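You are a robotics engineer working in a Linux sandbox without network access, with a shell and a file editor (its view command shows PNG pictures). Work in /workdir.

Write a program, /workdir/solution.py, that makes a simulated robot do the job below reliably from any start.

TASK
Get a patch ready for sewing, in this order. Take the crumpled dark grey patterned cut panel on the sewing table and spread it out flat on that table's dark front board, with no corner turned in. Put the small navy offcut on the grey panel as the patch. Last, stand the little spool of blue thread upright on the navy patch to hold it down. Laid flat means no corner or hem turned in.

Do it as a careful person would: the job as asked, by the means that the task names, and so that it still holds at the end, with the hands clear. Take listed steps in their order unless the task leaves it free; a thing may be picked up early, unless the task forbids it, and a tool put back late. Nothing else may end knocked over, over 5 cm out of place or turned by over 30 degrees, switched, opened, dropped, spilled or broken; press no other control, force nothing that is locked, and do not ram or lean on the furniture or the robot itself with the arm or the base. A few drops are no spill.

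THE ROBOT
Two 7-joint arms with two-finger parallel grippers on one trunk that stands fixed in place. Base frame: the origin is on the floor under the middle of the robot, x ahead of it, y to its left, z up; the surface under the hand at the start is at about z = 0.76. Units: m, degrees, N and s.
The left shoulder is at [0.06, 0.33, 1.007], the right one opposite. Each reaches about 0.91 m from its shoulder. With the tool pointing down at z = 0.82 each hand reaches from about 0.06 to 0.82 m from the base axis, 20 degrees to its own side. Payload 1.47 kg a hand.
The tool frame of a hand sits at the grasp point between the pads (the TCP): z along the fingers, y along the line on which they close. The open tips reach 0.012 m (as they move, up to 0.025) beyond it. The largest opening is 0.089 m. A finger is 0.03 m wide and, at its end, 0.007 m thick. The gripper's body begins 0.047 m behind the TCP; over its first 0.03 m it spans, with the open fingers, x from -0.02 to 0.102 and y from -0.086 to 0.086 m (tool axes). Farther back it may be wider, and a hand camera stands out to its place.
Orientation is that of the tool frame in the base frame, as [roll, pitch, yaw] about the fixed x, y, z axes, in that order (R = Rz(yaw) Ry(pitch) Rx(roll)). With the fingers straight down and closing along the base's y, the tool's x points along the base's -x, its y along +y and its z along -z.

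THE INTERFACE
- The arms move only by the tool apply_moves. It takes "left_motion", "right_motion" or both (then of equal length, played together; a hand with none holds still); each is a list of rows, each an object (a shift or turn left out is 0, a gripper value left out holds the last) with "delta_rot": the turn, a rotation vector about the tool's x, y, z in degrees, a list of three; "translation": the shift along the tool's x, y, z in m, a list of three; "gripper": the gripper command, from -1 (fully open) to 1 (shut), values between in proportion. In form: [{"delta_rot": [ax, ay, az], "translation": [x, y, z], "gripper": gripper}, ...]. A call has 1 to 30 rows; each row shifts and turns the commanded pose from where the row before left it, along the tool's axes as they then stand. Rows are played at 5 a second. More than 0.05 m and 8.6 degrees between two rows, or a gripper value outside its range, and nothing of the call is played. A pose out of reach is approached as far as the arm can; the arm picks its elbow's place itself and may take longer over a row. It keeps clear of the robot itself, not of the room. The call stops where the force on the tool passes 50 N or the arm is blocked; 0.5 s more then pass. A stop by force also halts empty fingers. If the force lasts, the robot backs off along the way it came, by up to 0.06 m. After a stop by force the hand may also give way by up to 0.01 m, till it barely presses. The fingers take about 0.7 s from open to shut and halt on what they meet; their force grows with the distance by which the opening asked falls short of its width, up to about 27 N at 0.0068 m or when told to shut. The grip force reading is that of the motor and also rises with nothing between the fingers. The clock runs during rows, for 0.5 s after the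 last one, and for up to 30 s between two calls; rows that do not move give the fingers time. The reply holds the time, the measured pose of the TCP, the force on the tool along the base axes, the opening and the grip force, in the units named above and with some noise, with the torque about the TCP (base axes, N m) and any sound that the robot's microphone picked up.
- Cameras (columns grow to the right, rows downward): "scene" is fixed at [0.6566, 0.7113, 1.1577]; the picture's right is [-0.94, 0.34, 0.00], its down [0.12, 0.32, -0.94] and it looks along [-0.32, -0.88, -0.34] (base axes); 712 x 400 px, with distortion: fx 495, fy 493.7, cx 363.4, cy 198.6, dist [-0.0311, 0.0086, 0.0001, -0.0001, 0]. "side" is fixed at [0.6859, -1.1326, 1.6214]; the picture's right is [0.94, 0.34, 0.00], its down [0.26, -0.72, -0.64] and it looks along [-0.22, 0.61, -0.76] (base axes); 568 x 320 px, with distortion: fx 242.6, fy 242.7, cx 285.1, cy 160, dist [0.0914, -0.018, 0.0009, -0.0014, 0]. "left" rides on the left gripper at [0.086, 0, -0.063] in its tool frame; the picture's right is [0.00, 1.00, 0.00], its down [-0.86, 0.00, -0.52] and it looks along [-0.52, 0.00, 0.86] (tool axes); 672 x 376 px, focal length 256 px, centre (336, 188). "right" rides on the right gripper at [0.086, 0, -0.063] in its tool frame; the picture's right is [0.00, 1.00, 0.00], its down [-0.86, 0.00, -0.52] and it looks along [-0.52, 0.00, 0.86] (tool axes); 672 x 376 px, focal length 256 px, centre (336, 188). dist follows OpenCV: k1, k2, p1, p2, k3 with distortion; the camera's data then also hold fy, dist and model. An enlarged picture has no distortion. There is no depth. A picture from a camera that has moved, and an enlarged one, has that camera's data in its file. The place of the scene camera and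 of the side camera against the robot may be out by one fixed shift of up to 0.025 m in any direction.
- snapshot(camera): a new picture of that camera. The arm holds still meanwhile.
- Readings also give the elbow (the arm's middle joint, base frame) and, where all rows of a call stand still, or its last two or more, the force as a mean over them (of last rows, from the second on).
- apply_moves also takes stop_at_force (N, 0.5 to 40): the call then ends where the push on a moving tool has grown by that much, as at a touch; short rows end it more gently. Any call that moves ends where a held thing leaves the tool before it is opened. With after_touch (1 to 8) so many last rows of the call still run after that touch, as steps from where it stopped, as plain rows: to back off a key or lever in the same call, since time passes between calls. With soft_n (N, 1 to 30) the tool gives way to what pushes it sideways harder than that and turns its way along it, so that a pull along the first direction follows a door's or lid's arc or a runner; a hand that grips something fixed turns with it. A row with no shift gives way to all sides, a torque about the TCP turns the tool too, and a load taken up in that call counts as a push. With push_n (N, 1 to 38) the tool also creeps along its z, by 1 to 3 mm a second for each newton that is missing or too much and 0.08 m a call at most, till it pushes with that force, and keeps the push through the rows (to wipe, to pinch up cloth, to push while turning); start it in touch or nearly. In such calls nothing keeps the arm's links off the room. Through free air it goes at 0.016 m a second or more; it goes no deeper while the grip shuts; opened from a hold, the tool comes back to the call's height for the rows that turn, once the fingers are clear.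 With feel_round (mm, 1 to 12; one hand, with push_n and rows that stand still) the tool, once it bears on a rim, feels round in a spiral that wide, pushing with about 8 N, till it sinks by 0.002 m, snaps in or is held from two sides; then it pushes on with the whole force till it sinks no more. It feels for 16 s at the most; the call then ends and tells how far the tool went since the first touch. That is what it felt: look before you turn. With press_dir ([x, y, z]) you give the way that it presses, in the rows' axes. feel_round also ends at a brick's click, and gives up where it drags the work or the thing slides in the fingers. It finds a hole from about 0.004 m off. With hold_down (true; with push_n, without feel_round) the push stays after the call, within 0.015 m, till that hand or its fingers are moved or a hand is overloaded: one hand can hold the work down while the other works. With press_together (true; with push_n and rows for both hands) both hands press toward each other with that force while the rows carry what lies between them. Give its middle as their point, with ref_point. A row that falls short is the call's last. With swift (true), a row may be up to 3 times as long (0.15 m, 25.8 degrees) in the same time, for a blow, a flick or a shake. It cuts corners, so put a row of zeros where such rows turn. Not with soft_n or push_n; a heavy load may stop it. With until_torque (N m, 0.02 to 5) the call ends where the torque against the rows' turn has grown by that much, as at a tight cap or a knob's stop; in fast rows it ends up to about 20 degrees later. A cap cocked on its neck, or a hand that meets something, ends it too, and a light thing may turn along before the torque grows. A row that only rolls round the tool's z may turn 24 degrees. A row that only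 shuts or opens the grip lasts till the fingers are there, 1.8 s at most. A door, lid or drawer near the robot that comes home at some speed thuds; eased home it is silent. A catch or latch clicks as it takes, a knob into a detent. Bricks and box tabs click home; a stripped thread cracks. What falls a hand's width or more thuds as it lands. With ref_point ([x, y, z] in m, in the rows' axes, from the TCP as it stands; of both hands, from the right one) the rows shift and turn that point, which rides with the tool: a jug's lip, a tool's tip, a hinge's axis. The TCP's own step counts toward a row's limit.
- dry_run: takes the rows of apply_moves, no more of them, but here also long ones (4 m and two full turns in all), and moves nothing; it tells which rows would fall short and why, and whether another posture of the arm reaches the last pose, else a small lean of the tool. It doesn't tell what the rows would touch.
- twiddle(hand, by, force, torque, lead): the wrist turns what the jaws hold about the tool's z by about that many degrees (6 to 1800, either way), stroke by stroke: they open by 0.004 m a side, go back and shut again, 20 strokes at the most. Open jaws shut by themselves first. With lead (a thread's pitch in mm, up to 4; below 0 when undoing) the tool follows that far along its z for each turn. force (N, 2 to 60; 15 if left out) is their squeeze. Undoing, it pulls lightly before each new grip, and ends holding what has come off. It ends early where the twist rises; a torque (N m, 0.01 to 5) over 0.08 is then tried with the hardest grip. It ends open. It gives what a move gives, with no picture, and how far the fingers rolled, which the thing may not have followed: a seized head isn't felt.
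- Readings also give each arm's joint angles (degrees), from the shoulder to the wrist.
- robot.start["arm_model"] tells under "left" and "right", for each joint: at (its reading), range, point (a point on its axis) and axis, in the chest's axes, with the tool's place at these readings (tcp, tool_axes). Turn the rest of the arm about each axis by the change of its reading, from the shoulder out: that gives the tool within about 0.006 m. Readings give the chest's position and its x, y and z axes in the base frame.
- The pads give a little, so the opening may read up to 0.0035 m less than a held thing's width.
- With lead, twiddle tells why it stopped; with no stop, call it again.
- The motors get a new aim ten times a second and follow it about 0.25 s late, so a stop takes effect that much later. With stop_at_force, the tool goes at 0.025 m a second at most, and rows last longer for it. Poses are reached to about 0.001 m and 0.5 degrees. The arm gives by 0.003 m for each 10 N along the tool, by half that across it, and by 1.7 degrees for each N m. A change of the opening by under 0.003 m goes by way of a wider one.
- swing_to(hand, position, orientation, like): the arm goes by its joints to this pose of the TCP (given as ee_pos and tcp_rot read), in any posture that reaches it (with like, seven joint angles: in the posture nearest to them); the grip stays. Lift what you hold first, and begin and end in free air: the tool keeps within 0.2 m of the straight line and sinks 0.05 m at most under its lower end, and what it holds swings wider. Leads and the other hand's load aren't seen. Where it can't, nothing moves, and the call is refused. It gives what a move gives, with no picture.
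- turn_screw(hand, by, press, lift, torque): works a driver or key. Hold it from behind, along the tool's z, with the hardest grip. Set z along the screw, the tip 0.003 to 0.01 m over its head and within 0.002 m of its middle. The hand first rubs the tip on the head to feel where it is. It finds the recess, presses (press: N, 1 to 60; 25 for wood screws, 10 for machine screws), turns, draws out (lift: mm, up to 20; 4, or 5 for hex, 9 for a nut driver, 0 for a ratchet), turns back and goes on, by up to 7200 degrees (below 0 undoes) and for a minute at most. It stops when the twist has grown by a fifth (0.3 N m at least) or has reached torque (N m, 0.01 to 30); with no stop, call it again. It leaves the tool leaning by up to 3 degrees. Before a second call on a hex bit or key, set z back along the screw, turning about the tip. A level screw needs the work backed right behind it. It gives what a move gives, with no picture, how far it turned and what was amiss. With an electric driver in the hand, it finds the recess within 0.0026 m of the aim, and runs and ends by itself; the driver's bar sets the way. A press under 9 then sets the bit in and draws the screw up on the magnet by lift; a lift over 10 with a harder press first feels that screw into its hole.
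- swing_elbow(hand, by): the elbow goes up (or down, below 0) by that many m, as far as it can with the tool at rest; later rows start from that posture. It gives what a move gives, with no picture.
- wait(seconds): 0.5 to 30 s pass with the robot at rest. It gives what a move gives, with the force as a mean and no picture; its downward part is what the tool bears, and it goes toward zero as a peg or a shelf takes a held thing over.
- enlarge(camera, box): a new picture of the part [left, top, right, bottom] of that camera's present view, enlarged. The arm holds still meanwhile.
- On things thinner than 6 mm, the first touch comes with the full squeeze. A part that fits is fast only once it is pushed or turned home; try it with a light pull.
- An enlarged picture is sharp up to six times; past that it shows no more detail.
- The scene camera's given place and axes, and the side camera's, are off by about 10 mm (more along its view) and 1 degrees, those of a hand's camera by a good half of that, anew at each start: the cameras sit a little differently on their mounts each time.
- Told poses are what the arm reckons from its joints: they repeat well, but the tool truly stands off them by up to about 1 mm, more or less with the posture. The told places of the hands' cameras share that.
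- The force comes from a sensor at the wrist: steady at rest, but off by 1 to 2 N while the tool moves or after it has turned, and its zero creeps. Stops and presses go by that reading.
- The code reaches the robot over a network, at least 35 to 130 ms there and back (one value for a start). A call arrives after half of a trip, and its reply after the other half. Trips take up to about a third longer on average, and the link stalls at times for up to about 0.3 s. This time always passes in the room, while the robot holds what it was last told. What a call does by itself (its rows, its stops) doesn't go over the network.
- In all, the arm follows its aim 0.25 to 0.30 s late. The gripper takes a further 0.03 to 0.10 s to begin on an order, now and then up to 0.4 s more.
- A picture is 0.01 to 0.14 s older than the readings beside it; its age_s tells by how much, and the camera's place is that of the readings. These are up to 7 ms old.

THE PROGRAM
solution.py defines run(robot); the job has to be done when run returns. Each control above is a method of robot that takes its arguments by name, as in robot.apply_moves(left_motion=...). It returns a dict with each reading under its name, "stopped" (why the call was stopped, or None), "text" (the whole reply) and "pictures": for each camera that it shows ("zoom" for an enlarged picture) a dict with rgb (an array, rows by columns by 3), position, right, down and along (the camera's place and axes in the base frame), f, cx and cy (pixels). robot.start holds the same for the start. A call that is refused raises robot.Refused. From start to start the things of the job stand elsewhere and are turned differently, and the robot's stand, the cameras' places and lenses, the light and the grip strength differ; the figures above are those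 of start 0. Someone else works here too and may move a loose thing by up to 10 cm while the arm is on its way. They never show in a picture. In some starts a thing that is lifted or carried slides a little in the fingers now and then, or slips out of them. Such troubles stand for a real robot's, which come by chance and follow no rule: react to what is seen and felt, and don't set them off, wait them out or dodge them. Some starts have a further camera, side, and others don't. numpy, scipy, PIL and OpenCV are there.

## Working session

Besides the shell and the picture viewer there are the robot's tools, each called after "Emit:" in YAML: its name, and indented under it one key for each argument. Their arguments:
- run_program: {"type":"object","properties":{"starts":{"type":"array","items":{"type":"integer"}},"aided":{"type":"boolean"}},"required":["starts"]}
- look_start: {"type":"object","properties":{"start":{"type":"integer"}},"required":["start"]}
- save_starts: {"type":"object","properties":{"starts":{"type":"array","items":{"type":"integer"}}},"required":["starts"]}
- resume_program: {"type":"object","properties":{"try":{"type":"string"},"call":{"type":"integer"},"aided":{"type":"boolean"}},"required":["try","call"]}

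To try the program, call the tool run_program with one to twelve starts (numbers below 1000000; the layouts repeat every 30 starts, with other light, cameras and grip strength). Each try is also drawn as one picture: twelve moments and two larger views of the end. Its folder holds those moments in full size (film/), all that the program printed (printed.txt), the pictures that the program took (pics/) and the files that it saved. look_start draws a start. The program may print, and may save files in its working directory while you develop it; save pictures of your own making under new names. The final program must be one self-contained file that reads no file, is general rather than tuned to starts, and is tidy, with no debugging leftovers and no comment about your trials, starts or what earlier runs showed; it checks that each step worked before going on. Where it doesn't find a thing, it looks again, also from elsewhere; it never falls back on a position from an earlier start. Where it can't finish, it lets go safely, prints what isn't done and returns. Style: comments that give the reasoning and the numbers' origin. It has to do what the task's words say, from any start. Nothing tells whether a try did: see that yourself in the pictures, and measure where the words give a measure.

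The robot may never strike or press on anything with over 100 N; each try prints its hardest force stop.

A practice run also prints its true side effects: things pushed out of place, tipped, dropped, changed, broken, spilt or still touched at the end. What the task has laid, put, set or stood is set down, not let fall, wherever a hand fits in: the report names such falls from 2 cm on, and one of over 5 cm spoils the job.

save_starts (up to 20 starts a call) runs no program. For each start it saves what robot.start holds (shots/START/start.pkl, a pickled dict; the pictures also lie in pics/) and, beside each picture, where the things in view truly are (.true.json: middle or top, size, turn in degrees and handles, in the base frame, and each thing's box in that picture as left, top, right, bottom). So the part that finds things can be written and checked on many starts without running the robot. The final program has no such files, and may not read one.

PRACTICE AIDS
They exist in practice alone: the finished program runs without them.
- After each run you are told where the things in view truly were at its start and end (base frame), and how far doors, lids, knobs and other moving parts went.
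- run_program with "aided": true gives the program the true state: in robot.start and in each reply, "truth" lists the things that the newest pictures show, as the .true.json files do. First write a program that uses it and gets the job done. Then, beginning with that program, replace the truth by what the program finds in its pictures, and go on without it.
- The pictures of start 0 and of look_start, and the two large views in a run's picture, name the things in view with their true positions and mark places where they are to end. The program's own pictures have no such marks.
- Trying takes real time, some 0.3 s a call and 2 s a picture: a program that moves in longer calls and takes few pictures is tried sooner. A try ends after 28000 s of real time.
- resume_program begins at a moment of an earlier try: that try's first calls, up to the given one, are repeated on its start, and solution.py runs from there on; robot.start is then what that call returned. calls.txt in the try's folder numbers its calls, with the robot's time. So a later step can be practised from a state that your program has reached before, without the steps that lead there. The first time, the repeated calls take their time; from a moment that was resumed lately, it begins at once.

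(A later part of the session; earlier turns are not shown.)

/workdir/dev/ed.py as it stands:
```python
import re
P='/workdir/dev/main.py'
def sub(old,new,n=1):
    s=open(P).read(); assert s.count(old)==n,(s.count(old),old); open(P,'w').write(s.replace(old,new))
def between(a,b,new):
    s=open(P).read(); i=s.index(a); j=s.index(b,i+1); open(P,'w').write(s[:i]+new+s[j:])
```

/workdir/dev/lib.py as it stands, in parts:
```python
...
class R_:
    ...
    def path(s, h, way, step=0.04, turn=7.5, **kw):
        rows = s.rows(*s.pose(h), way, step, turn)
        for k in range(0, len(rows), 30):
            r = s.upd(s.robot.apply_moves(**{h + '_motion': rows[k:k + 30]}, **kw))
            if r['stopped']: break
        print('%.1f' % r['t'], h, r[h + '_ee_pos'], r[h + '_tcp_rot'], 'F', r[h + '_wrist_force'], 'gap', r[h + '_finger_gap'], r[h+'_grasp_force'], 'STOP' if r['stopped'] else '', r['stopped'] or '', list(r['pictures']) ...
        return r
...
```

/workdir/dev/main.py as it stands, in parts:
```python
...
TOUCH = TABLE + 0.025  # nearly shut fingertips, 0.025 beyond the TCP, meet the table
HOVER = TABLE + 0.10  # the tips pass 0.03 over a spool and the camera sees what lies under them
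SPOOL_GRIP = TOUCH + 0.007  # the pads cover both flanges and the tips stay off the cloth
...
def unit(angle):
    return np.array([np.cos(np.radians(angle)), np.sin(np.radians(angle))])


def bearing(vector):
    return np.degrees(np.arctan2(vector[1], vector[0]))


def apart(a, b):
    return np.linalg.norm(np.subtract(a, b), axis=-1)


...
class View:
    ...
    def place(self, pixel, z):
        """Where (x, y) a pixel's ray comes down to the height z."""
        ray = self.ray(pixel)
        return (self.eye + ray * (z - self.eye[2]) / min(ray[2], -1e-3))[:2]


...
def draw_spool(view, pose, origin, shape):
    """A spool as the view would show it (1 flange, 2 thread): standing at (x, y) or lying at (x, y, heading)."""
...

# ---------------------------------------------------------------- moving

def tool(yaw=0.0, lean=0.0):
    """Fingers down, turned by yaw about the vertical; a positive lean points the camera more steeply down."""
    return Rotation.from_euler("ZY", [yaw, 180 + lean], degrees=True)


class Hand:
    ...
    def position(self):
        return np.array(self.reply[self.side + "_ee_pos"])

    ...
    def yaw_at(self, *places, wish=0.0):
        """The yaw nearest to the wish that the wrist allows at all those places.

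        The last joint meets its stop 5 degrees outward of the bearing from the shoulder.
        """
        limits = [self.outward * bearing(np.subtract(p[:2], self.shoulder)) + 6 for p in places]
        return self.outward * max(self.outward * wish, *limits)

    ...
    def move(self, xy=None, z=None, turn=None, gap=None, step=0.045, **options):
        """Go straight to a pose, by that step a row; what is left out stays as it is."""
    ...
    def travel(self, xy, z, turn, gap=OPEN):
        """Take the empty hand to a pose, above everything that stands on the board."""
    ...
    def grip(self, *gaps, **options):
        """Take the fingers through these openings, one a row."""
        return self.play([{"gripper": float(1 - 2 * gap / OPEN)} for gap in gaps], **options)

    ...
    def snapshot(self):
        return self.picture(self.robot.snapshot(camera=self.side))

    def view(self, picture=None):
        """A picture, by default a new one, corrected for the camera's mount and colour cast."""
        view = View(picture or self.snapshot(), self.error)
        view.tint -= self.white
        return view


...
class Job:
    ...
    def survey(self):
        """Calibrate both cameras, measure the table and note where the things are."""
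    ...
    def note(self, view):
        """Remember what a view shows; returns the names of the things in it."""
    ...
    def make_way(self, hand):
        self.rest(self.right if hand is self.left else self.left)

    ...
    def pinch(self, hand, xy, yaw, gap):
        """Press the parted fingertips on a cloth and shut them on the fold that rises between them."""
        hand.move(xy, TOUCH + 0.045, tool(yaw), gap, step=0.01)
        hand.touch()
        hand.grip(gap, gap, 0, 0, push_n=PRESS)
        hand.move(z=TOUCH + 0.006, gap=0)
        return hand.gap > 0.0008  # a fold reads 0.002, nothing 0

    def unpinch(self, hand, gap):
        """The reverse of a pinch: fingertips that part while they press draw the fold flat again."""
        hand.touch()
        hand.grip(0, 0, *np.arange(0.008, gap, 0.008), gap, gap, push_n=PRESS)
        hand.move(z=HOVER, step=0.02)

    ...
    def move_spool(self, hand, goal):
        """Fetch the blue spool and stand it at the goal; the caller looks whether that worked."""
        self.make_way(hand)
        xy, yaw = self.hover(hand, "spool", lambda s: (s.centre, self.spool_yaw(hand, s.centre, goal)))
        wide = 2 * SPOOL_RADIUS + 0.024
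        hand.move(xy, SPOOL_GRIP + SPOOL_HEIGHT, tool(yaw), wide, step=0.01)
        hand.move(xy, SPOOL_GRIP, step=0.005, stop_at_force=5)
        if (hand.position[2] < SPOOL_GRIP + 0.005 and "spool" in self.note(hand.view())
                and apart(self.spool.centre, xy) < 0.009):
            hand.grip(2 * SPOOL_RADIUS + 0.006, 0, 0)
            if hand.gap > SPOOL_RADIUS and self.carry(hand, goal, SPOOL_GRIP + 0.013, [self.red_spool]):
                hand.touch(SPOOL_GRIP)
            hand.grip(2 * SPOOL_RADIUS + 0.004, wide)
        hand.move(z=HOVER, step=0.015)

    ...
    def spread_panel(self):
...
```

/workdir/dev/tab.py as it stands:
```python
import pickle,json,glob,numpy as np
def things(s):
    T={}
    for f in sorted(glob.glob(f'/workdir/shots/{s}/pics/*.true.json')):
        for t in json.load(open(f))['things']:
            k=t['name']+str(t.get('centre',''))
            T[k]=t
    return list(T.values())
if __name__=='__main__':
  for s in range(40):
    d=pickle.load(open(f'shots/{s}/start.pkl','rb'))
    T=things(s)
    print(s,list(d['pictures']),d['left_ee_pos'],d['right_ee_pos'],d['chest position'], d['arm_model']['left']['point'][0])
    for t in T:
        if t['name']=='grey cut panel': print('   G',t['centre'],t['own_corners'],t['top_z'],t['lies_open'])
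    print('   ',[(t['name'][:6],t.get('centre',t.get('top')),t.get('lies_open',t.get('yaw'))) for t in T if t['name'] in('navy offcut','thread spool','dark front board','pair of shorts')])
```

View /tmp/m.png

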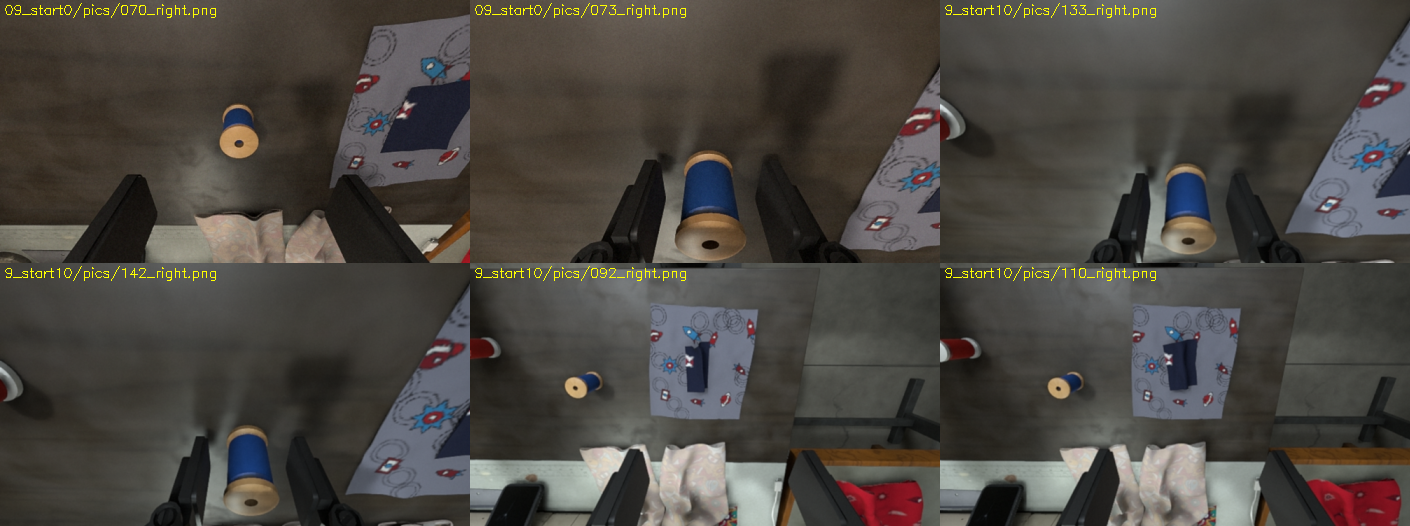

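```bash
cd /workdir && cat > /tmp/p.py <<'E'
import sys; sys.path.insert(0,'/workdir/dev')
from ed import *
sub('''# ---------------------------------------------------------------- moving''','''def spool_stands_at(view, xy):
    """Whether blue thread fills its place. Between the fingers the flanges are too shaded to go by."""
    body = view.tint[draw_spool(view, xy, 0, view.clear.shape) == 2]
    return len(body) > 0 and np.mean((body[:, 0] > 0.3) & (body[:, 1] < -0.15)) > 0.6


# ---------------------------------------------------------------- moving''')
sub('''        if (hand.position[2] < SPOOL_GRIP + 0.005 and "spool" in self.note(hand.view())
                and apart(self.spool.centre, xy) < 0.009):
''','''        if hand.position[2] < SPOOL_GRIP + 0.005 and spool_stands_at(hand.view(), xy):
''')
E
python3 /tmp/p.py
cat > dev/e7.py <<'E'

def _truth(robot, hand, name):
    r = robot.snapshot(camera=hand.side)
    t = [t for t in r['truth'] if t['name'] == name]
    if not t:
        t = [t for t in robot.snapshot(camera='scene')['truth'] if t['name'] == name]
    return t[0]
def _res(*a):
    with open('res.txt', 'a') as f: print(*a, file=f)
def transfer(job, robot, v, goal):
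    h = job.right
    t = _truth(robot, h, 'navy offcut'); C = np.array(t['own_corners'])[:, :2]; c = np.array(t['centre'][:2])
    along = (C[2] + C[3] - C[0] - C[1]); yaw = (bearing(along) + 135) % 180 - 135
    yaw = h.yaw_at(c, goal, wish=yaw); side = unit(yaw + 90); ax = unit(yaw)
    off, gap, lift = (0.0135, 0.018, 0.045) if v[0] == 'C' else (0, 0.032, 0.03) if v[0] == 'W' else (0, 0.022, 0.035)
    xy = c + off * side; g = goal + off * side
    h.travel(xy, HOVER, tool(yaw), gap)
    ok = job.pinch(h, xy, yaw, gap)
    h.move(z=TOUCH + lift, step=0.012)
    s = g - 0.04 * side if v[0] == 'C' else g - 0.05 * ax if v == 'G' else g
    h.move(s, step=0.03)
    hang = _truth(robot, h, 'navy offcut')
    if v == 'G':
        h.move(z=TOUCH + 0.024); h.move(g, TOUCH + 0.004, step=0.008)
    if v[0] == 'C':
        h.move(g - 0.02 * side, TOUCH + 0.03, step=0.008); h.move(g + 0.004 * side, TOUCH + 0.011, step=0.008); h.move(g, TOUCH + 0.005, step=0.004)
    if v == 'C2':
        h.grip(0.008, 0.016, 0.024, 0.024); h.move(z=HOVER, step=0.02)
    elif v == 'I':
        h.move(z=TOUCH + 0.017, step=0.008); h.grip(0.022, 0.022); mid = _truth(robot, h, 'navy offcut'); _res('   mid', mid['lies_open'], mid['top_z'])
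        h.move(z=HOVER, step=0.02)
    else:
        job.unpinch(h, gap + (0.014 if v in 'AG' else 0.008))
    t = _truth(robot, h, 'navy offcut'); p = _truth(robot, h, 'grey cut panel')
    rel = lambda q, o: [(round((np.array(k[:2]) - o) @ side * 1000), round(k[2] * 1000 - 760)) for k in q['own_corners']]
    _res(v, 'panel' if goal[1] > job.end - .2 else 'board', ok, 'hang', rel(hang, s), '->', t['lies_open'], t['top_z'], ((np.array(t['centre'][:2]) - goal) * 1000).round(), 'panel', p['centre'][:2], p['lies_open'])
    return t['lies_open']
def run(robot):
    job = Job(robot); job.survey(); job.spread_panel(); job.make_way(job.right)
    V = ['C1', 'C2', 'I', 'G', 'W']; k = int(robot.start['pictures']['right']['rgb'].sum()) % len(V); V = V[k:] + V[:k]
    home = job.offcut.centre.copy(); job.right.travel(home, HOVER + .05, tool(-10))
    first = True
    for v in V + V:
        for goal in (job.panel.centre, job.panel.centre - (0, 0.135)):
            transfer(job, robot, v, goal)
E
cat dev/main.py dev/e7.py dev/log.py > solution.py; python3 - <<'E'
import sys; sys.path.insert(0,'dev')
from tab import *
for s in range(30):
    T=things(s); o=np.array([t['centre'] for t in T if t['name']=='grey cut panel'][0][:2])-[.582,.131]
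    print(s,o.round(2),[(np.array(t['centre'][:2])-o).round(3).tolist() for t in T if t['name']=='thread spool'],end=' | ')
E
```

```text
0 [0. 0.] [[0.334, -0.098], [0.305, -0.46]] | 1 [0.05 0.  ] [[0.234, -0.229], [0.274, -0.36]] | 2 [ 0.05 -0.05] [[0.468, -0.34], [0.305, -0.303]] | 3 [0. 0.] [[0.368, -0.223], [0.305, -0.225]] | 4 [0.   0.15] [[0.492, -0.462], [0.305, -0.531]] | 5 [0.05 0.  ] [[0.3, -0.331], [0.466, -0.36]] | 6 [ 0.1  -0.05] [[0.305, -0.062], [0.305, -0.396]] | 7 [0.05 0.  ] [[0.229, -0.098], [0.305, -0.202]] | 8 [0.05 0.  ] [[0.29, -0.117], [0.305, -0.174]] | 9 [ 0.05 -0.05] [[0.308, -0.111], [0.305, -0.503]] | 10 [0.05 0.  ] [[0.283, 0.031], [0.305, -0.25]] | 11 [0. 0.] [[0.269, -0.181], [0.405, -0.36]] | 12 [0.05 0.05] [[0.245, -0.064], [0.305, -0.21]] | 13 [0.05 0.05] [[0.434, -0.425], [0.305, -0.392]] | 14 [0.   0.05] [[0.268, 0.117], [0.305, -0.22]] | 15 [ 0.05 -0.05] [[0.451, -0.224], [0.363, -0.36]] | 16 [0. 0.] [[0.362, -0.595], [0.305, -0.509]] | 17 [ 0.1  -0.05] [[0.47, -0.361], [0.404, -0.36]] | 18 [0.05 0.  ] [[0.449, -0.366], [0.305, -0.395]] | 19 [0.05 0.  ] [[0.44, 0.177], [0.305, -0.168]] | 20 [0.05 0.05] [[0.259, -0.227], [0.305, -0.16]] | 21 [0.05 0.1 ] [[0.285, -0.301], [0.229, -0.36]] | 22 [0.05 0.05] [[0.319, -0.275], [0.305, -0.404]] | 23 [0. 0.] [[0.407, -0.126], [0.253, -0.36]] | 24 [ 0.05 -0.05] [[0.292, -0.125], [0.305, -0.456]] | 25 [0. 0.] [[0.456, -0.409], [0.407, -0.36]] | 26 [0.1 0. ] [[0.284, -0.327], [0.305, -0.269]] | 27 [0.1 0. ] [[0.31, -0.353], [0.488, -0.36]] | 28 [0.   0.05] [[0.298, -0.218], [0.305, -0.432]] | 29 [0.05 0.05] [[0.225, -0.321], [0.305, -0.53]] | 
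```

Emit:
run_program:
  starts: [4,13,16,18,25]
  aided: true

```text
start 4: the program ran to its end; ended at 525 s after 379 calls; force stops 0; side effects: none; picture: runs/010_start4/film.png
truly, at the start (base frame, m): grey cut panel middle [0.582, 0.281, 0.769], its own corners [[0.505, 0.332, 0.76], [0.5, 0.23, 0.76], [0.653, 0.234, 0.76], [0.665, 0.315, 0.761]], 59% lying open; dark front board top [0.355, -0.26, 0.76], turned -90.0 degrees; navy offcut middle [0.38, -0.142, 0.761], its own corners [[0.341, -0.114, 0.76], [0.349, -0.173, 0.761], [0.418, -0.171, 0.76], [0.41, -0.113, 0.767]], 100% lying open; thread spool middle [0.492, -0.312, 0.781], turned 175.0 degrees; left needle tension knob middle [0.608, -0.303, 1.031], turned to 90.0 degrees (shut 0.0, open 180.0); middle needle tension knob middle [0.608, -0.325, 0.979], turned to 90.0 degrees (shut 0.0, open 180.0); right needle tension knob middle [0.614, -0.345, 0.936], turned to 90.0 degrees (shut 0.0, open 180.0); spreader tension knob middle [0.613, -0.358, 0.889], turned to 90.0 degrees (shut 0.0, open 180.0); oil filler lid middle [0.686, -0.185, 1.058], turned to -0.0 degrees (shut 0.0, open 110.0); phone middle [0.605, -0.124, 0.818], turned 90.0 degrees; looper cover door middle [0.626, -0.246, 0.812], turned to -0.0 degrees (shut 0.0, open 80.0); looper tension knob middle [0.604, -0.365, 0.851], turned to 90.0 degrees (shut 0.0, open 180.0); folded steel cover middle [0.593, -0.228, 0.764], turned -90.0 degrees; thread spool middle [0.305, -0.381, 0.781], turned -90.0 degrees; needle bar middle [0.688, -0.052, 0.883], slid to 0.0 (shut 0.0, open 0.018); foot pressure knob middle [0.702, -0.049, 1.074], turned to 90.0 degrees (shut 0.0, open 180.0)
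truly, at the end (base frame, m): grey cut panel middle [0.327, 0.131, 0.763], its own corners [[0.246, 0.134, 0.768], [0.275, 0.147, 0.762], [0.401, 0.195, 0.76], [0.392, 0.163, 0.761]], 61% lying open; dark front board top [0.355, -0.26, 0.76], turned -90.0 degrees; navy offcut middle [0.333, 0.094, 0.766], its own corners [[0.287, 0.092, 0.77], [0.327, 0.052, 0.762], [0.38, 0.097, 0.763], [0.338, 0.134, 0.772]], 99% lying open; thread spool middle [0.492, -0.312, 0.781], turned 175.0 degrees; pair of shorts middle [0.64, 0.136, 0.773], its own corners (two of the hem, then the upper outer ends) [[0.462, 0.249, 0.762], [0.476, -0.005, 0.763], [0.81, 0.072, 0.792], [0.812, 0.224, 0.778]], the middle of its top edge [0.807, 0.146, 0.768], 68% lying open; phone middle [0.605, -0.124, 0.818], turned 90.0 degrees; phone connector middle [0.553, 0.351, 0.763], turned -89.0 degrees; large thread cone middle [0.687, 0.452, 1.004], turned -90.0 degrees; small printed cut panel middle [0.685, 0.209, 0.767], its own corners [[0.605, 0.279, 0.763], [0.602, 0.156, 0.76], [0.755, 0.164, 0.761], [0.759, 0.286, 0.774]], 64% lying open; needle bar middle [0.688, -0.052, 0.883], slid to 0.0 (shut 0.0, open 0.018); red cut panel middle [0.621, 0.546, 0.77], its own corners [[0.538, 0.59, 0.76], [0.552, 0.422, 0.76], [0.689, 0.512, 0.796], [0.701, 0.645, 0.76]], 54% lying open; presser foot middle [0.697, -0.052, 0.853], slid to -0.0 (shut 0.0, open 0.008); narrow printed cut panel middle [0.731, 0.109, 0.77], its own corners [[0.653, 0.182, 0.769], [0.681, 0.038, 0.785], [0.805, 0.061, 0.791], [0.782, 0.167, 0.783]], 57% lying open; folded steel cover middle [0.593, -0.228, 0.764], turned -90.0 degrees; presser foot lever middle [0.762, -0.03, 0.904], turned to -0.0 degrees (shut 0.0, open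 70.0); looper cover door middle [0.626, -0.246, 0.812], turned to -0.0 degrees (shut 0.0, open 80.0)
truly, parts that move: left needle tension knob turns from 0 (shut) to 180 (open) degrees: 90 at the start, 90 to 90 on the way, 90 at the end; middle needle tension knob turns from 0 (shut) to 180 (open) degrees: 90 at the start, 90 to 90 on the way, 90 at the end; right needle tension knob turns from 0 (shut) to 180 (open) degrees: 90 at the start, 90 to 90 on the way, 90 at the end; spreader tension knob turns from 0 (shut) to 180 (open) degrees: 90 at the start, 90 to 90 on the way, 90 at the end; oil filler lid turns from 0 (shut) to 110 (open) degrees: -0 at the start, -0 to -0 on the way, -0 at the end; looper cover door turns from 0 (shut) to 80 (open) degrees: -0 at the start, -0 to -0 on the way, -0 at the end; looper tension knob turns from 0 (shut) to 180 (open) degrees: 90 at the start, 90 to 90 on the way, 90 at the end; needle bar slides from 0 (shut) to 18 (open) mm: 0 at the start, 0 to 0 on the way, 0 at the end

start 13: the program crashed; ended at 88 s after 59 calls; force stops 0; side effects: none; picture: runs/010_start13/film.png
truly, at the start (base frame, m): grey cut panel middle [0.632, 0.181, 0.769], its own corners [[0.555, 0.232, 0.76], [0.55, 0.13, 0.76], [0.703, 0.134, 0.76], [0.715, 0.215, 0.761]], 59% lying open; dark front board top [0.405, -0.36, 0.76], turned -90.0 degrees; navy offcut middle [0.43, -0.242, 0.761], its own corners [[0.391, -0.214, 0.76], [0.399, -0.273, 0.761], [0.468, -0.271, 0.76], [0.46, -0.213, 0.767]], 100% lying open; thread spool middle [0.484, -0.375, 0.781], turned 67.0 degrees; thread spool middle [0.355, -0.342, 0.781], turned -90.0 degrees; left needle tension knob middle [0.658, -0.403, 1.031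], turned to 90.0 degrees (shut 0.0, open 180.0); middle needle tension knob middle [0.658, -0.425, 0.979], turned to 90.0 degrees (shut 0.0, open 180.0); oil filler lid middle [0.736, -0.285, 1.058], turned to -0.0 degrees (shut 0.0, open 110.0); right needle tension knob middle [0.664, -0.445, 0.936], turned to 90.0 degrees (shut 0.0, open 180.0); phone middle [0.655, -0.224, 0.818], turned 90.0 degrees; spreader tension knob middle [0.663, -0.458, 0.889], turned to 90.0 degrees (shut 0.0, open 180.0); looper cover door middle [0.676, -0.346, 0.812], turned to -0.0 degrees (shut 0.0, open 80.0); needle bar middle [0.738, -0.152, 0.883], slid to 0.0 (shut 0.0, open 0.018); looper tension knob middle [0.654, -0.466, 0.851], turned to 90.0 degrees (shut 0.0, open 180.0); folded steel cover middle [0.643, -0.328, 0.764], turned -90.0 degrees; presser foot middle [0.747, -0.152, 0.853], slid to -0.0 (shut 0.0, open 0.008)
truly, at the end (base frame, m): grey cut panel middle [0.391, 0.124, 0.761], its own corners [[0.301, 0.188, 0.766], [0.316, 0.045, 0.762], [0.481, 0.059, 0.763], [0.464, 0.202, 0.76]], 100% lying open; dark front board top [0.405, -0.36, 0.76], turned -90.0 degrees; navy offcut middle [0.399, 0.125, 0.764], its own corners [[0.362, 0.15, 0.766], [0.365, 0.099, 0.764], [0.434, 0.094, 0.764], [0.43, 0.152, 0.761]], 97% lying open; thread spool middle [0.484, -0.375, 0.781], turned 67.0 degrees; phone connector middle [0.603, 0.251, 0.763], turned -89.0 degrees; pair of shorts middle [0.69, 0.036, 0.773], its own corners (two of the hem, then the upper outer ends) [[0.511, 0.149, 0.762], [0.526, -0.105, 0.763], [0.86, -0.028, 0.792], [0.862, 0.124, 0.778]], the middle of its top edge [0.857, 0.046, 0.768], 68% lying open; small printed cut panel middle [0.735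, 0.109, 0.767], its own corners [[0.655, 0.179, 0.763], [0.652, 0.056, 0.76], [0.805, 0.064, 0.761], [0.808, 0.186, 0.774]], 64% lying open; charging cable middle [0.759, 0.247, 0.796]; large thread cone middle [0.737, 0.352, 1.004], turned -90.0 degrees; red cut panel middle [0.671, 0.446, 0.77], its own corners [[0.588, 0.49, 0.76], [0.602, 0.322, 0.76], [0.739, 0.411, 0.796], [0.751, 0.545, 0.76]], 54% lying open; phone middle [0.655, -0.224, 0.818], turned 90.0 degrees; mottled offcut middle [0.754, 0.362, 0.772], its own corners [[0.689, 0.395, 0.76], [0.687, 0.326, 0.766], [0.807, 0.326, 0.795], [0.809, 0.422, 0.762]], 54% lying open
truly, parts that move: left needle tension knob turns from 0 (shut) to 180 (open) degrees: 90 at the start, 90 to 90 on the way, 90 at the end; middle needle tension knob turns from 0 (shut) to 180 (open) degrees: 90 at the start, 90 to 90 on the way, 90 at the end; oil filler lid turns from 0 (shut) to 110 (open) degrees: -0 at the start, -0 to -0 on the way, -0 at the end; right needle tension knob turns from 0 (shut) to 180 (open) degrees: 90 at the start, 90 to 90 on the way, 90 at the end; spreader tension knob turns from 0 (shut) to 180 (open) degrees: 90 at the start, 90 to 90 on the way, 90 at the end; looper cover door turns from 0 (shut) to 80 (open) degrees: -0 at the start, -0 to -0 on the way, -0 at the end; needle bar slides from 0 (shut) to 18 (open) mm: 0 at the start, 0 to 0 on the way, 0 at the end; looper tension knob turns from 0 (shut) to 180 (open) degrees: 90 at the start, 90 to 90 on the way, 90 at the end
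Traceback (most recent call last):
  File "solution.py", line 827, in run
    try: _run(_R(robot))
         ~~~~^^^^^^^^^^^
  File "solution.py", line 791, in run
    transfer(job, robot, v, goal)
    ~~~~~~~~^^^^^^^^^^^^^^^^^^^^^
  File "solution.py", line 763, in transfer
    h.travel(xy, HOVER, tool(yaw), gap)
    ~~~~~~~~^^^^^^^^^^^^^^^^^^^^^^^^^^^
  File "solution.py", line 423, in travel
    raise Trouble(f"the {self.side} hand cannot get to {np.round([*xy, z], 3)}")
<run_path>.Trouble: the right hand cannot get to [0.399 0.138 0.86 ]

start 16: the program crashed; ended at 3 s after 3 calls; force stops 0; side effects: none; picture: runs/010_start16/film.png
truly, at the start (base frame, m): grey cut panel middle [0.582, 0.131, 0.769], its own corners [[0.505, 0.182, 0.76], [0.5, 0.08, 0.76], [0.653, 0.084, 0.76], [0.665, 0.165, 0.761]], 59% lying open; dark front board top [0.355, -0.41, 0.76], turned -90.0 degrees; navy offcut middle [0.38, -0.292, 0.761], its own corners [[0.341, -0.264, 0.76], [0.349, -0.323, 0.761], [0.418, -0.321, 0.76], [0.41, -0.263, 0.767]], 100% lying open; thread spool middle [0.362, -0.595, 0.781], turned -123.0 degrees; left needle tension knob middle [0.608, -0.453, 1.031], turned to 90.0 degrees (shut 0.0, open 180.0); middle needle tension knob middle [0.608, -0.475, 0.979], turned to 90.0 degrees (shut 0.0, open 180.0); foot pressure knob middle [0.702, -0.199, 1.074], turned to 90.0 degrees (shut 0.0, open 180.0); right needle tension knob middle [0.614, -0.495, 0.936], turned to 90.0 degrees (shut 0.0, open 180.0); thread spool middle [0.305, -0.509, 0.781], turned -90.0 degrees; spreader tension knob middle [0.613, -0.508, 0.889], turned to 90.0 degrees (shut 0.0, open 180.0); oil filler lid middle [0.686, -0.335, 1.058],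 turned to -0.0 degrees (shut 0.0, open 110.0); needle bar middle [0.688, -0.202, 0.883], slid to 0.0 (shut 0.0, open 0.018); pair of shorts middle [0.64, -0.014, 0.773], its own corners (two of the hem, then the upper outer ends) [[0.463, 0.1, 0.762], [0.475, -0.155, 0.763], [0.81, -0.078, 0.792], [0.812, 0.074, 0.778]], the middle of its top edge [0.807, -0.004, 0.768], 67% lying open; looper tension knob middle [0.604, -0.515, 0.851], turned to 90.0 degrees (shut 0.0, open 180.0); presser foot middle [0.697, -0.202, 0.853], slid to -0.0 (shut 0.0, open 0.008); presser foot lever middle [0.762, -0.18, 0.904], turned to -0.0 degrees (shut 0.0, open 70.0)
truly, at the end (base frame, m): grey cut panel middle [0.582, 0.131, 0.769], its own corners [[0.505, 0.182, 0.76], [0.5, 0.08, 0.76], [0.653, 0.084, 0.76], [0.665, 0.165, 0.761]], 59% lying open; dark front board top [0.355, -0.41, 0.76], turned -90.0 degrees; navy offcut middle [0.38, -0.292, 0.761], its own corners [[0.341, -0.264, 0.76], [0.349, -0.323, 0.761], [0.418, -0.321, 0.76], [0.41, -0.263, 0.767]], 100% lying open; thread spool middle [0.362, -0.595, 0.781], turned -123.0 degrees; left needle tension knob middle [0.608, -0.453, 1.031], turned to 90.0 degrees (shut 0.0, open 180.0); phone middle [0.605, -0.274, 0.818], turned 90.0 degrees; middle needle tension knob middle [0.608, -0.475, 0.979], turned to 90.0 degrees (shut 0.0, open 180.0); right needle tension knob middle [0.614, -0.495, 0.936], turned to 90.0 degrees (shut 0.0, open 180.0); thread spool middle [0.305, -0.509, 0.781], turned -90.0 degrees; looper cover door middle [0.626, -0.396, 0.812], turned to -0.0 degrees (shut 0.0, open 80.0); foot pressure knob middle [0.702, -0.199, 1.074], turned to 90.0 degrees (shut 0.0, open 180.0); folded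 steel cover middle [0.593, -0.378, 0.764], turned -90.0 degrees; oil filler lid middle [0.686, -0.335, 1.058], turned to -0.0 degrees (shut 0.0, open 110.0); spreader tension knob middle [0.613, -0.508, 0.889], turned to 90.0 degrees (shut 0.0, open 180.0); looper tension knob middle [0.604, -0.515, 0.851], turned to 90.0 degrees (shut 0.0, open 180.0); needle bar middle [0.688, -0.202, 0.883], slid to 0.0 (shut 0.0, open 0.018)
truly, parts that move: left needle tension knob turns from 0 (shut) to 180 (open) degrees: 90 at the start, 90 to 90 on the way, 90 at the end; middle needle tension knob turns from 0 (shut) to 180 (open) degrees: 90 at the start, 90 to 90 on the way, 90 at the end; foot pressure knob turns from 0 (shut) to 180 (open) degrees: 90 at the start, 90 to 90 on the way, 90 at the end; right needle tension knob turns from 0 (shut) to 180 (open) degrees: 90 at the start, 90 to 90 on the way, 90 at the end; spreader tension knob turns from 0 (shut) to 180 (open) degrees: 90 at the start, 90 to 90 on the way, 90 at the end; oil filler lid turns from 0 (shut) to 110 (open) degrees: -0 at the start, -0 to -0 on the way, -0 at the end; needle bar slides from 0 (shut) to 18 (open) mm: 0 at the start, 0 to 0 on the way, 0 at the end; looper tension knob turns from 0 (shut) to 180 (open) degrees: 90 at the start, 90 to 90 on the way, 90 at the end
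Traceback (most recent call last):
  File "solution.py", line 827, in run
    try: _run(_R(robot))
         ~~~~^^^^^^^^^^^
  File "solution.py", line 785, in run
    job = Job(robot); job.survey(); job.spread_panel(); job.make_way(job.right)
                      ~~~~~~~~~~^^
  File "solution.py", line 477, in survey
    hand.travel(xy, z, tool(hand.yaw_at(xy, wish=hand.outward * yaw), lean))
    ~~~~~~~~~~~^^^^^^^^^^^^^^^^^^^^^^^^^^^^^^^^^^^^^^^^^^^^^^^^^^^^^^^^^^^^^
  File "solution.py", line 423, in travel
    raise Trouble(f"the {self.side} hand cannot get to {np.round([*xy, z], 3)}")
<run_path>.Trouble: the right hand cannot get to [ 0.4  -0.31  0.97]

start 18: the program ran to its end; ended at 498 s after 375 calls; force stops 0; side effects: none; picture: runs/010_start18/film.png
truly, at the start (base frame, m): grey cut panel middle [0.632, 0.131, 0.769], its own corners [[0.555, 0.182, 0.76], [0.55, 0.08, 0.76], [0.703, 0.084, 0.76], [0.715, 0.165, 0.761]], 59% lying open; dark front board top [0.405, -0.41, 0.76], turned -90.0 degrees; navy offcut middle [0.43, -0.292, 0.761], its own corners [[0.391, -0.264, 0.76], [0.399, -0.323, 0.761], [0.468, -0.321, 0.76], [0.46, -0.263, 0.767]], 100% lying open; thread spool middle [0.499, -0.366, 0.781], turned -53.0 degrees; thread spool middle [0.355, -0.395, 0.781], turned -90.0 degrees; pair of shorts middle [0.69, -0.014, 0.773], its own corners (two of the hem, then the upper outer ends) [[0.513, 0.1, 0.762], [0.525, -0.155, 0.763], [0.86, -0.078, 0.792], [0.862, 0.074, 0.778]], the middle of its top edge [0.857, -0.004, 0.768], 67% lying open; foot pressure knob middle [0.752, -0.199, 1.074], turned to 90.0 degrees (shut 0.0, open 180.0); left needle tension knob middle [0.658, -0.453, 1.031], turned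 to 90.0 degrees (shut 0.0, open 180.0); phone connector middle [0.603, 0.201, 0.763], turned -90.0 degrees; needle bar middle [0.738, -0.202, 0.883], slid to 0.0 (shut 0.0, open 0.018); small printed cut panel middle [0.735, 0.057, 0.768], its own corners [[0.666, 0.111, 0.791], [0.652, 0.006, 0.76], [0.805, 0.014, 0.761], [0.806, 0.137, 0.773]], 60% lying open; middle needle tension knob middle [0.658, -0.475, 0.979], turned to 90.0 degrees (shut 0.0, open 180.0); presser foot middle [0.747, -0.202, 0.853], slid to -0.0 (shut 0.0, open 0.008); oil filler lid middle [0.736, -0.335, 1.058], turned to -0.0 degrees (shut 0.0, open 110.0); large thread cone middle [0.737, 0.302, 1.004], turned -90.0 degrees; phone middle [0.655, -0.274, 0.818], turned 90.0 degrees
truly, at the end (base frame, m): grey cut panel middle [0.386, 0.002, 0.765], its own corners [[0.296, 0.038, 0.76], [0.331, -0.032, 0.761], [0.473, 0.023, 0.76], [0.459, 0.05, 0.76]], 53% lying open; dark front board top [0.405, -0.41, 0.76], turned -90.0 degrees; navy offcut middle [0.391, -0.064, 0.765], its own corners [[0.346, -0.056, 0.772], [0.378, -0.055, 0.76], [0.434, -0.084, 0.766], [0.407, -0.034, 0.764]], 65% lying open; thread spool middle [0.499, -0.366, 0.781], turned -53.0 degrees; pair of shorts middle [0.69, -0.014, 0.773], its own corners (two of the hem, then the upper outer ends) [[0.512, 0.1, 0.762], [0.525, -0.155, 0.763], [0.86, -0.078, 0.792], [0.862, 0.074, 0.778]], the middle of its top edge [0.857, -0.004, 0.768], 68% lying open; phone middle [0.655, -0.274, 0.818], turned 90.0 degrees; thread spool middle [0.355, -0.395, 0.781], turned -90.0 degrees; phone connector middle [0.603, 0.201, 0.763], turned -89.0 degrees; needle bar middle [0.738, -0.202, 0.883], slid to 0.0 (shut 0.0, open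 0.018); small printed cut panel middle [0.735, 0.059, 0.767], its own corners [[0.655, 0.129, 0.762], [0.652, 0.006, 0.76], [0.805, 0.014, 0.761], [0.808, 0.136, 0.774]], 64% lying open; presser foot middle [0.747, -0.202, 0.853], slid to -0.0 (shut 0.0, open 0.008); narrow printed cut panel middle [0.781, -0.041, 0.77], its own corners [[0.703, 0.032, 0.769], [0.73, -0.112, 0.785], [0.855, -0.089, 0.791], [0.832, 0.017, 0.783]], 57% lying open; large thread cone middle [0.737, 0.302, 1.004], turned -90.0 degrees; folded steel cover middle [0.643, -0.378, 0.764], turned -90.0 degrees; red cut panel middle [0.671, 0.396, 0.77], its own corners [[0.588, 0.44, 0.76], [0.602, 0.272, 0.76], [0.739, 0.361, 0.796], [0.751, 0.495, 0.76]], 54% lying open; presser foot lever middle [0.812, -0.18, 0.904], turned to -0.0 degrees (shut 0.0, open 70.0)
truly, parts that move: foot pressure knob turns from 0 (shut) to 180 (open) degrees: 90 at the start, 90 to 90 on the way, 90 at the end; left needle tension knob turns from 0 (shut) to 180 (open) degrees: 90 at the start, 90 to 90 on the way, 90 at the end; needle bar slides from 0 (shut) to 18 (open) mm: 0 at the start, 0 to 0 on the way, 0 at the end; middle needle tension knob turns from 0 (shut) to 180 (open) degrees: 90 at the start, 90 to 90 on the way, 90 at the end; presser foot slides from 0 (shut) to 8 (open) mm: -0 at the start, -0 to -0 on the way, -0 at the end; oil filler lid turns from 0 (shut) to 110 (open) degrees: -0 at the start, -0 to -0 on the way, -0 at the end; right needle tension knob turns from 0 (shut) to 180 (open) degrees: 90 at the start, 90 to 90 on the way, 90 at the end; looper cover door turns from 0 (shut) to 80 (open) degrees: -0 at the start, -0 to -0 on the way, -0 at the end

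start 25: the program crashed; ended at 331 s after 245 calls; force stops 0; side effects: none; picture: runs/010_start25/film.png
truly, at the start (base frame, m): grey cut panel middle [0.582, 0.131, 0.769], its own corners [[0.505, 0.182, 0.76], [0.5, 0.08, 0.76], [0.653, 0.084, 0.76], [0.665, 0.165, 0.761]], 59% lying open; dark front board top [0.355, -0.41, 0.76], turned -90.0 degrees; navy offcut middle [0.38, -0.292, 0.761], its own corners [[0.341, -0.264, 0.76], [0.349, -0.323, 0.761], [0.418, -0.321, 0.76], [0.41, -0.263, 0.767]], 100% lying open; thread spool middle [0.456, -0.409, 0.781], turned -80.0 degrees; left needle tension knob middle [0.608, -0.453, 1.031], turned to 90.0 degrees (shut 0.0, open 180.0); middle needle tension knob middle [0.608, -0.475, 0.979], turned to 90.0 degrees (shut 0.0, open 180.0); thread spool middle [0.407, -0.36, 0.781], turned -90.0 degrees; right needle tension knob middle [0.614, -0.495, 0.936], turned to 90.0 degrees (shut 0.0, open 180.0); spreader tension knob middle [0.613, -0.508, 0.889], turned to 90.0 degrees (shut 0.0, open 180.0); oil filler lid middle [0.686, -0.335, 1.058], turned to -0.0 degrees (shut 0.0, open 110.0); looper tension knob middle [0.604, -0.515, 0.851], turned to 90.0 degrees (shut 0.0, open 180.0); phone middle [0.605, -0.274, 0.818], turned 90.0 degrees; looper cover door middle [0.626, -0.396, 0.812], turned to -0.0 degrees (shut 0.0, open 80.0); phone connector middle [0.553, 0.201, 0.763], turned -90.0 degrees; large thread cone middle [0.687, 0.302, 1.004], turned -90.0 degrees; folded steel cover middle [0.593, -0.378, 0.764], turned -90.0 degrees
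truly, at the end (base frame, m): grey cut panel middle [0.358, -0.066, 0.764], its own corners [[0.254, -0.047, 0.76], [0.344, -0.163, 0.762], [0.448, -0.032, 0.763], [0.414, -0.006, 0.767]], 71% lying open; dark front board top [0.355, -0.41, 0.76], turned -90.0 degrees; navy offcut middle [0.332, -0.065, 0.771], its own corners [[0.298, -0.082, 0.771], [0.326, -0.105, 0.767], [0.375, -0.058, 0.779], [0.329, -0.028, 0.762]], 81% lying open; thread spool middle [0.456, -0.409, 0.781], turned -80.0 degrees; thread spool middle [0.407, -0.36, 0.781], turned -90.0 degrees; pair of shorts middle [0.64, -0.014, 0.773], its own corners (two of the hem, then the upper outer ends) [[0.461, 0.099, 0.762], [0.476, -0.155, 0.763], [0.81, -0.078, 0.792], [0.812, 0.074, 0.778]], the middle of its top edge [0.807, -0.004, 0.768], 68% lying open; phone middle [0.605, -0.274, 0.818], turned 90.0 degrees; phone connector middle [0.553, 0.201, 0.763], turned -89.0 degrees; large thread cone middle [0.687, 0.302, 1.004], turned -90.0 degrees; small printed cut panel middle [0.685, 0.059, 0.767], its own corners [[0.605, 0.129, 0.764], [0.602, 0.006, 0.76], [0.755, 0.014, 0.761], [0.758, 0.136, 0.773]], 64% lying open; red cut panel middle [0.621, 0.396, 0.77], its own corners [[0.537, 0.44, 0.76], [0.552, 0.272, 0.76], [0.689, 0.362, 0.796], [0.701, 0.495, 0.76]], 54% lying open; needle bar middle [0.688, -0.202, 0.883], slid to 0.0 (shut 0.0, open 0.018); presser foot middle [0.697, -0.201, 0.853], slid to -0.0 (shut 0.0, open 0.008); narrow printed cut panel middle [0.731, -0.041, 0.77], its own corners [[0.653, 0.032, 0.769], [0.68, -0.112, 0.785], [0.805, -0.088, 0.791], [0.782, 0.018, 0.783]], 57% lying open; folded steel cover middle [0.593, -0.378, 0.764], turned -90.0 degrees; presser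 foot lever middle [0.762, -0.18, 0.904], turned to -0.0 degrees (shut 0.0, open 70.0)
truly, parts that move: left needle tension knob turns from 0 (shut) to 180 (open) degrees: 90 at the start, 90 to 90 on the way, 90 at the end; middle needle tension knob turns from 0 (shut) to 180 (open) degrees: 90 at the start, 90 to 90 on the way, 90 at the end; right needle tension knob turns from 0 (shut) to 180 (open) degrees: 90 at the start, 90 to 90 on the way, 90 at the end; spreader tension knob turns from 0 (shut) to 180 (open) degrees: 90 at the start, 90 to 90 on the way, 90 at the end; oil filler lid turns from 0 (shut) to 110 (open) degrees: -0 at the start, -0 to -0 on the way, -0 at the end; looper tension knob turns from 0 (shut) to 180 (open) degrees: 90 at the start, 90 to 90 on the way, 90 at the end; looper cover door turns from 0 (shut) to 80 (open) degrees: -0 at the start, -0 to -0 on the way, -0 at the end; needle bar slides from 0 (shut) to 18 (open) mm: 0 at the start, 0 to 0 on the way, 0 at the end
Traceback (most recent call last):
  File "solution.py", line 827, in run
    try: _run(_R(robot))
         ~~~~^^^^^^^^^^^
  File "solution.py", line 791, in run
    transfer(job, robot, v, goal)
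    ~~~~~~~~^^^^^^^^^^^^^^^^^^^^^
  File "solution.py", line 763, in transfer
    h.travel(xy, HOVER, tool(yaw), gap)
    ~~~~~~~~^^^^^^^^^^^^^^^^^^^^^^^^^^^
  File "solution.py", line 423, in travel
    raise Trouble(f"the {self.side} hand cannot get to {np.round([*xy, z], 3)}")
<run_path>.Trouble: the right hand cannot get to [ 0.343 -0.073  0.86 ]
```

```bash
cd /workdir; for d in runs/010*; do echo $d; cat $d/res.txt | tr -d '(),' ; done
```

```text
runs/010_start13
C2 panel True hang [10 42 -6 7 5 7 14 39] -> 0.97 0.774 [8. 2.] panel [0.391 0.124] 1.0
runs/010_start16
runs/010_start18
W panel True hang [8 19 -7 16 -7 19 11 17] -> 1.0 0.765 [-1. -2.] panel [0.389 0.07] 1.0
W board True hang [12 20 -11 19 -13 24 12 18] -> 0.85 0.781 [ 2. 10.] panel [0.391 -0.025] 0.51
C1 panel True hang [15 56 -40 47 -24 20 11 41] -> 1.0 0.763 [ 0. -6.] panel [0.39 -0.021] 0.52
C1 board True hang [9 41 -10 8 -2 8 11 39] -> 1.0 0.768 [1. 2.] panel [0.39 -0.008] 0.52
C2 panel True hang [11 35 -9 3 -3 7 11 35] -> 1.0 0.767 [0. 3.] panel [0.39 -0.013] 0.52
C2 board True hang [11 44 -3 9 -3 11 11 40] -> 1.0 0.765 [ 1. -4.] panel [0.389 -0.008] 0.52
   mid 0.57 0.774
I panel True hang [-3 13 -9 13 -5 13 -2 12] -> 0.57 0.774 [ 1. -3.] panel [0.389 -0.009] 0.53
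   mid 0.59 0.772
I board True hang [0 46 -13 28 -13 46 -16 24] -> 0.59 0.772 [-3. -3.] panel [0.389 -0.009] 0.53
G panel True hang [-9 34 -14 24 -6 33 0 35] -> 0.69 0.769 [-1. -6.] panel [0.389 -0.009] 0.53
G board True hang [-7 36 -9 30 -6 42 -3 37] -> 0.67 0.767 [-2.  8.] panel [0.388 -0.007] 0.52
W panel True hang [-1 33 -8 25 -4 24 -2 30] -> 0.61 0.772 [ 2. -8.] panel [0.391 -0.016] 0.53
W board True hang [1 30 -6 25 -15 28 -2 30] -> 0.59 0.775 [ 2. -8.] panel [0.388 -0.005] 0.52
C1 panel True hang [5 32 -6 17 -13 21 3 31] -> 0.69 0.772 [ 1. -7.] panel [0.388 -0.005] 0.52
C1 board True hang [0 31 -2 15 -8 19 12 36] -> 0.68 0.774 [ 3. -5.] panel [0.386 0.002] 0.53
C2 panel True hang [3 32 -7 17 -9 18 15 38] -> 0.75 0.774 [-1.  4.] panel [0.386 0.002] 0.53
C2 board True hang [17 48 3 18 -3 16 16 44] -> 0.67 0.774 [-1.  6.] panel [0.386 0.002] 0.53
   mid 0.53 0.778
I panel True hang [4 48 1 29 -17 30 18 27] -> 0.53 0.778 [-1.  4.] panel [0.386 0.002] 0.53
   mid 0.55 0.776
I board True hang [13 46 1 36 -12 43 12 28] -> 0.55 0.776 [ 3. -0.] panel [0.386 0.002] 0.53
G panel True hang [12 46 2 36 -11 33 12 24] -> 0.58 0.774 [-1.  9.] panel [0.386 0.002] 0.53
G board True hang [8 40 1 36 -16 31 16 32] -> 0.65 0.772 [ 2. -1.] panel [0.386 0.002] 0.53
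runs/010_start25
W panel True hang [-86 19 -100 15 -103 16 -84 17] -> 1.0 0.764 [  14. -100.] panel [0.331 0.08] 0.99
W board True hang [6 16 -9 17 -9 17 8 16] -> 1.0 0.764 [ 0. -2.] panel [0.331 0.08] 0.99
C1 panel True hang [-51 50 -93 21 -65 7 -53 40] -> 0.61 0.785 [  3. -97.] panel [0.331 0.08] 0.99
C1 board False hang [15 44 -35 35 -15 0 1 40] -> 0.97 0.768 [ -6. -15.] panel [0.331 0.08] 0.99
C2 panel True hang [-63 50 -104 18 -79 9 -64 40] -> 0.92 0.777 [-12. -87.] panel [0.331 0.08] 0.99
C2 board True hang [13 51 -29 19 -7 12 12 42] -> 1.0 0.774 [0. 2.] panel [0.33 0.075] 1.0
   mid 0.69 0.782
I panel True hang [2 21 -43 44 -34 19 -6 15] -> 0.73 0.78 [  0. -17.] panel [0.33 0.075] 1.0
   mid 0.59 0.79
I board True hang [15 23 -25 42 -8 35 12 27] -> 0.67 0.784 [ 3. -7.] panel [0.33 0.071] 1.0
G panel True hang [-4 19 -51 43 -36 37 -15 26] -> 0.64 0.783 [  3. -14.] panel [0.337 0.064] 1.0
G board True hang [9 21 -21 30 -8 49 10 30] -> 0.73 0.775 [-2.  3.] panel [0.341 0.06] 0.98
W panel True hang [4 26 -18 34 -3 25 17 33] -> 0.85 0.772 [ 2. -5.] panel [0.346 0.053] 1.0
W board True hang [-19 35 10 16 36 35 -10 29] -> 0.81 0.78 [ 1. -8.] panel [0.358 -0.066] 0.71
runs/010_start4
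W panel True hang [7 18 -8 17 -6 17 11 18] -> 1.0 0.765 [ 2. -1.] panel [0.336 0.215] 1.0
W board True hang [17 25 -9 16 -10 18 12 18] -> 0.99 0.773 [  2. -12.] panel [0.337 0.11] 0.45
C1 panel True hang [10 49 -4 0 -7 2 11 48] -> 1.0 0.765 [  3. -14.] panel [0.337 0.11] 0.48
C1 board True hang [8 43 -6 9 -2 9 13 41] -> 1.0 0.766 [ 1. -2.] panel [0.337 0.108] 0.48
C2 panel True hang [11 42 -4 8 0 8 12 40] -> 1.0 0.766 [-0.  1.] panel [0.337 0.108] 0.48
C2 board True hang [9 41 3 8 5 8 13 38] -> 0.86 0.777 [-0.  2.] panel [0.337 0.108] 0.47
   mid 0.75 0.785
I panel True hang [19 34 -22 25 -15 25 13 19] -> 0.75 0.785 [-0.  1.] panel [0.334 0.219] 0.4
   mid 0.65 0.789
I board True hang [22 32 -15 25 -13 28 15 23] -> 0.65 0.789 [3. 0.] panel [0.339 0.089] 0.49
G panel True hang [14 28 -8 24 -14 25 19 25] -> 0.9 0.777 [-0.  2.] panel [0.332 0.219] 0.63
G board True hang [12 23 -14 25 -16 23 19 25] -> 0.89 0.781 [-2.  4.] panel [0.332 0.108] 0.48
W panel True hang [19 36 -16 21 -15 22 16 26] -> 0.82 0.784 [-1.  1.] panel [0.339 0.208] 0.83
W board True hang [13 27 -6 23 -7 24 16 30] -> 0.61 0.79 [-1. 10.] panel [0.333 0.123] 0.41
C1 panel True hang [-2 53 -21 2 -23 36 1 63] -> 1.0 0.768 [ 11. -18.] panel [0.331 0.125] 0.41
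C1 board True hang [4 41 -30 38 20 12 15 40] -> 1.0 0.772 [-1. -2.] panel [0.336 0.118] 0.53
C2 panel True hang [13 47 -36 37 -19 15 15 47] -> 1.0 0.769 [1. 2.] panel [0.335 0.119] 0.53
C2 board True hang [7 42 -36 34 -4 9 15 46] -> 1.0 0.773 [-1.  3.] panel [0.335 0.119] 0.53
   mid 1.0 0.772
I panel True hang [21 27 -15 19 -23 27 27 39] -> 1.0 0.772 [1. 1.] panel [0.336 0.117] 0.54
   mid 0.93 0.774
I board True hang [16 20 -16 20 -18 23 27 44] -> 0.93 0.774 [-0.  3.] panel [0.336 0.117] 0.55
G panel True hang [11 23 -17 28 -18 29 23 39] -> 0.99 0.777 [-2.  4.] panel [0.326 0.261] 0.52
G board True hang [20 41 -21 23 -17 35 20 27] -> 0.99 0.774 [-3.  4.] panel [0.327 0.131] 0.61cat: runs/010_start16/res.txt: No such file or directory
```

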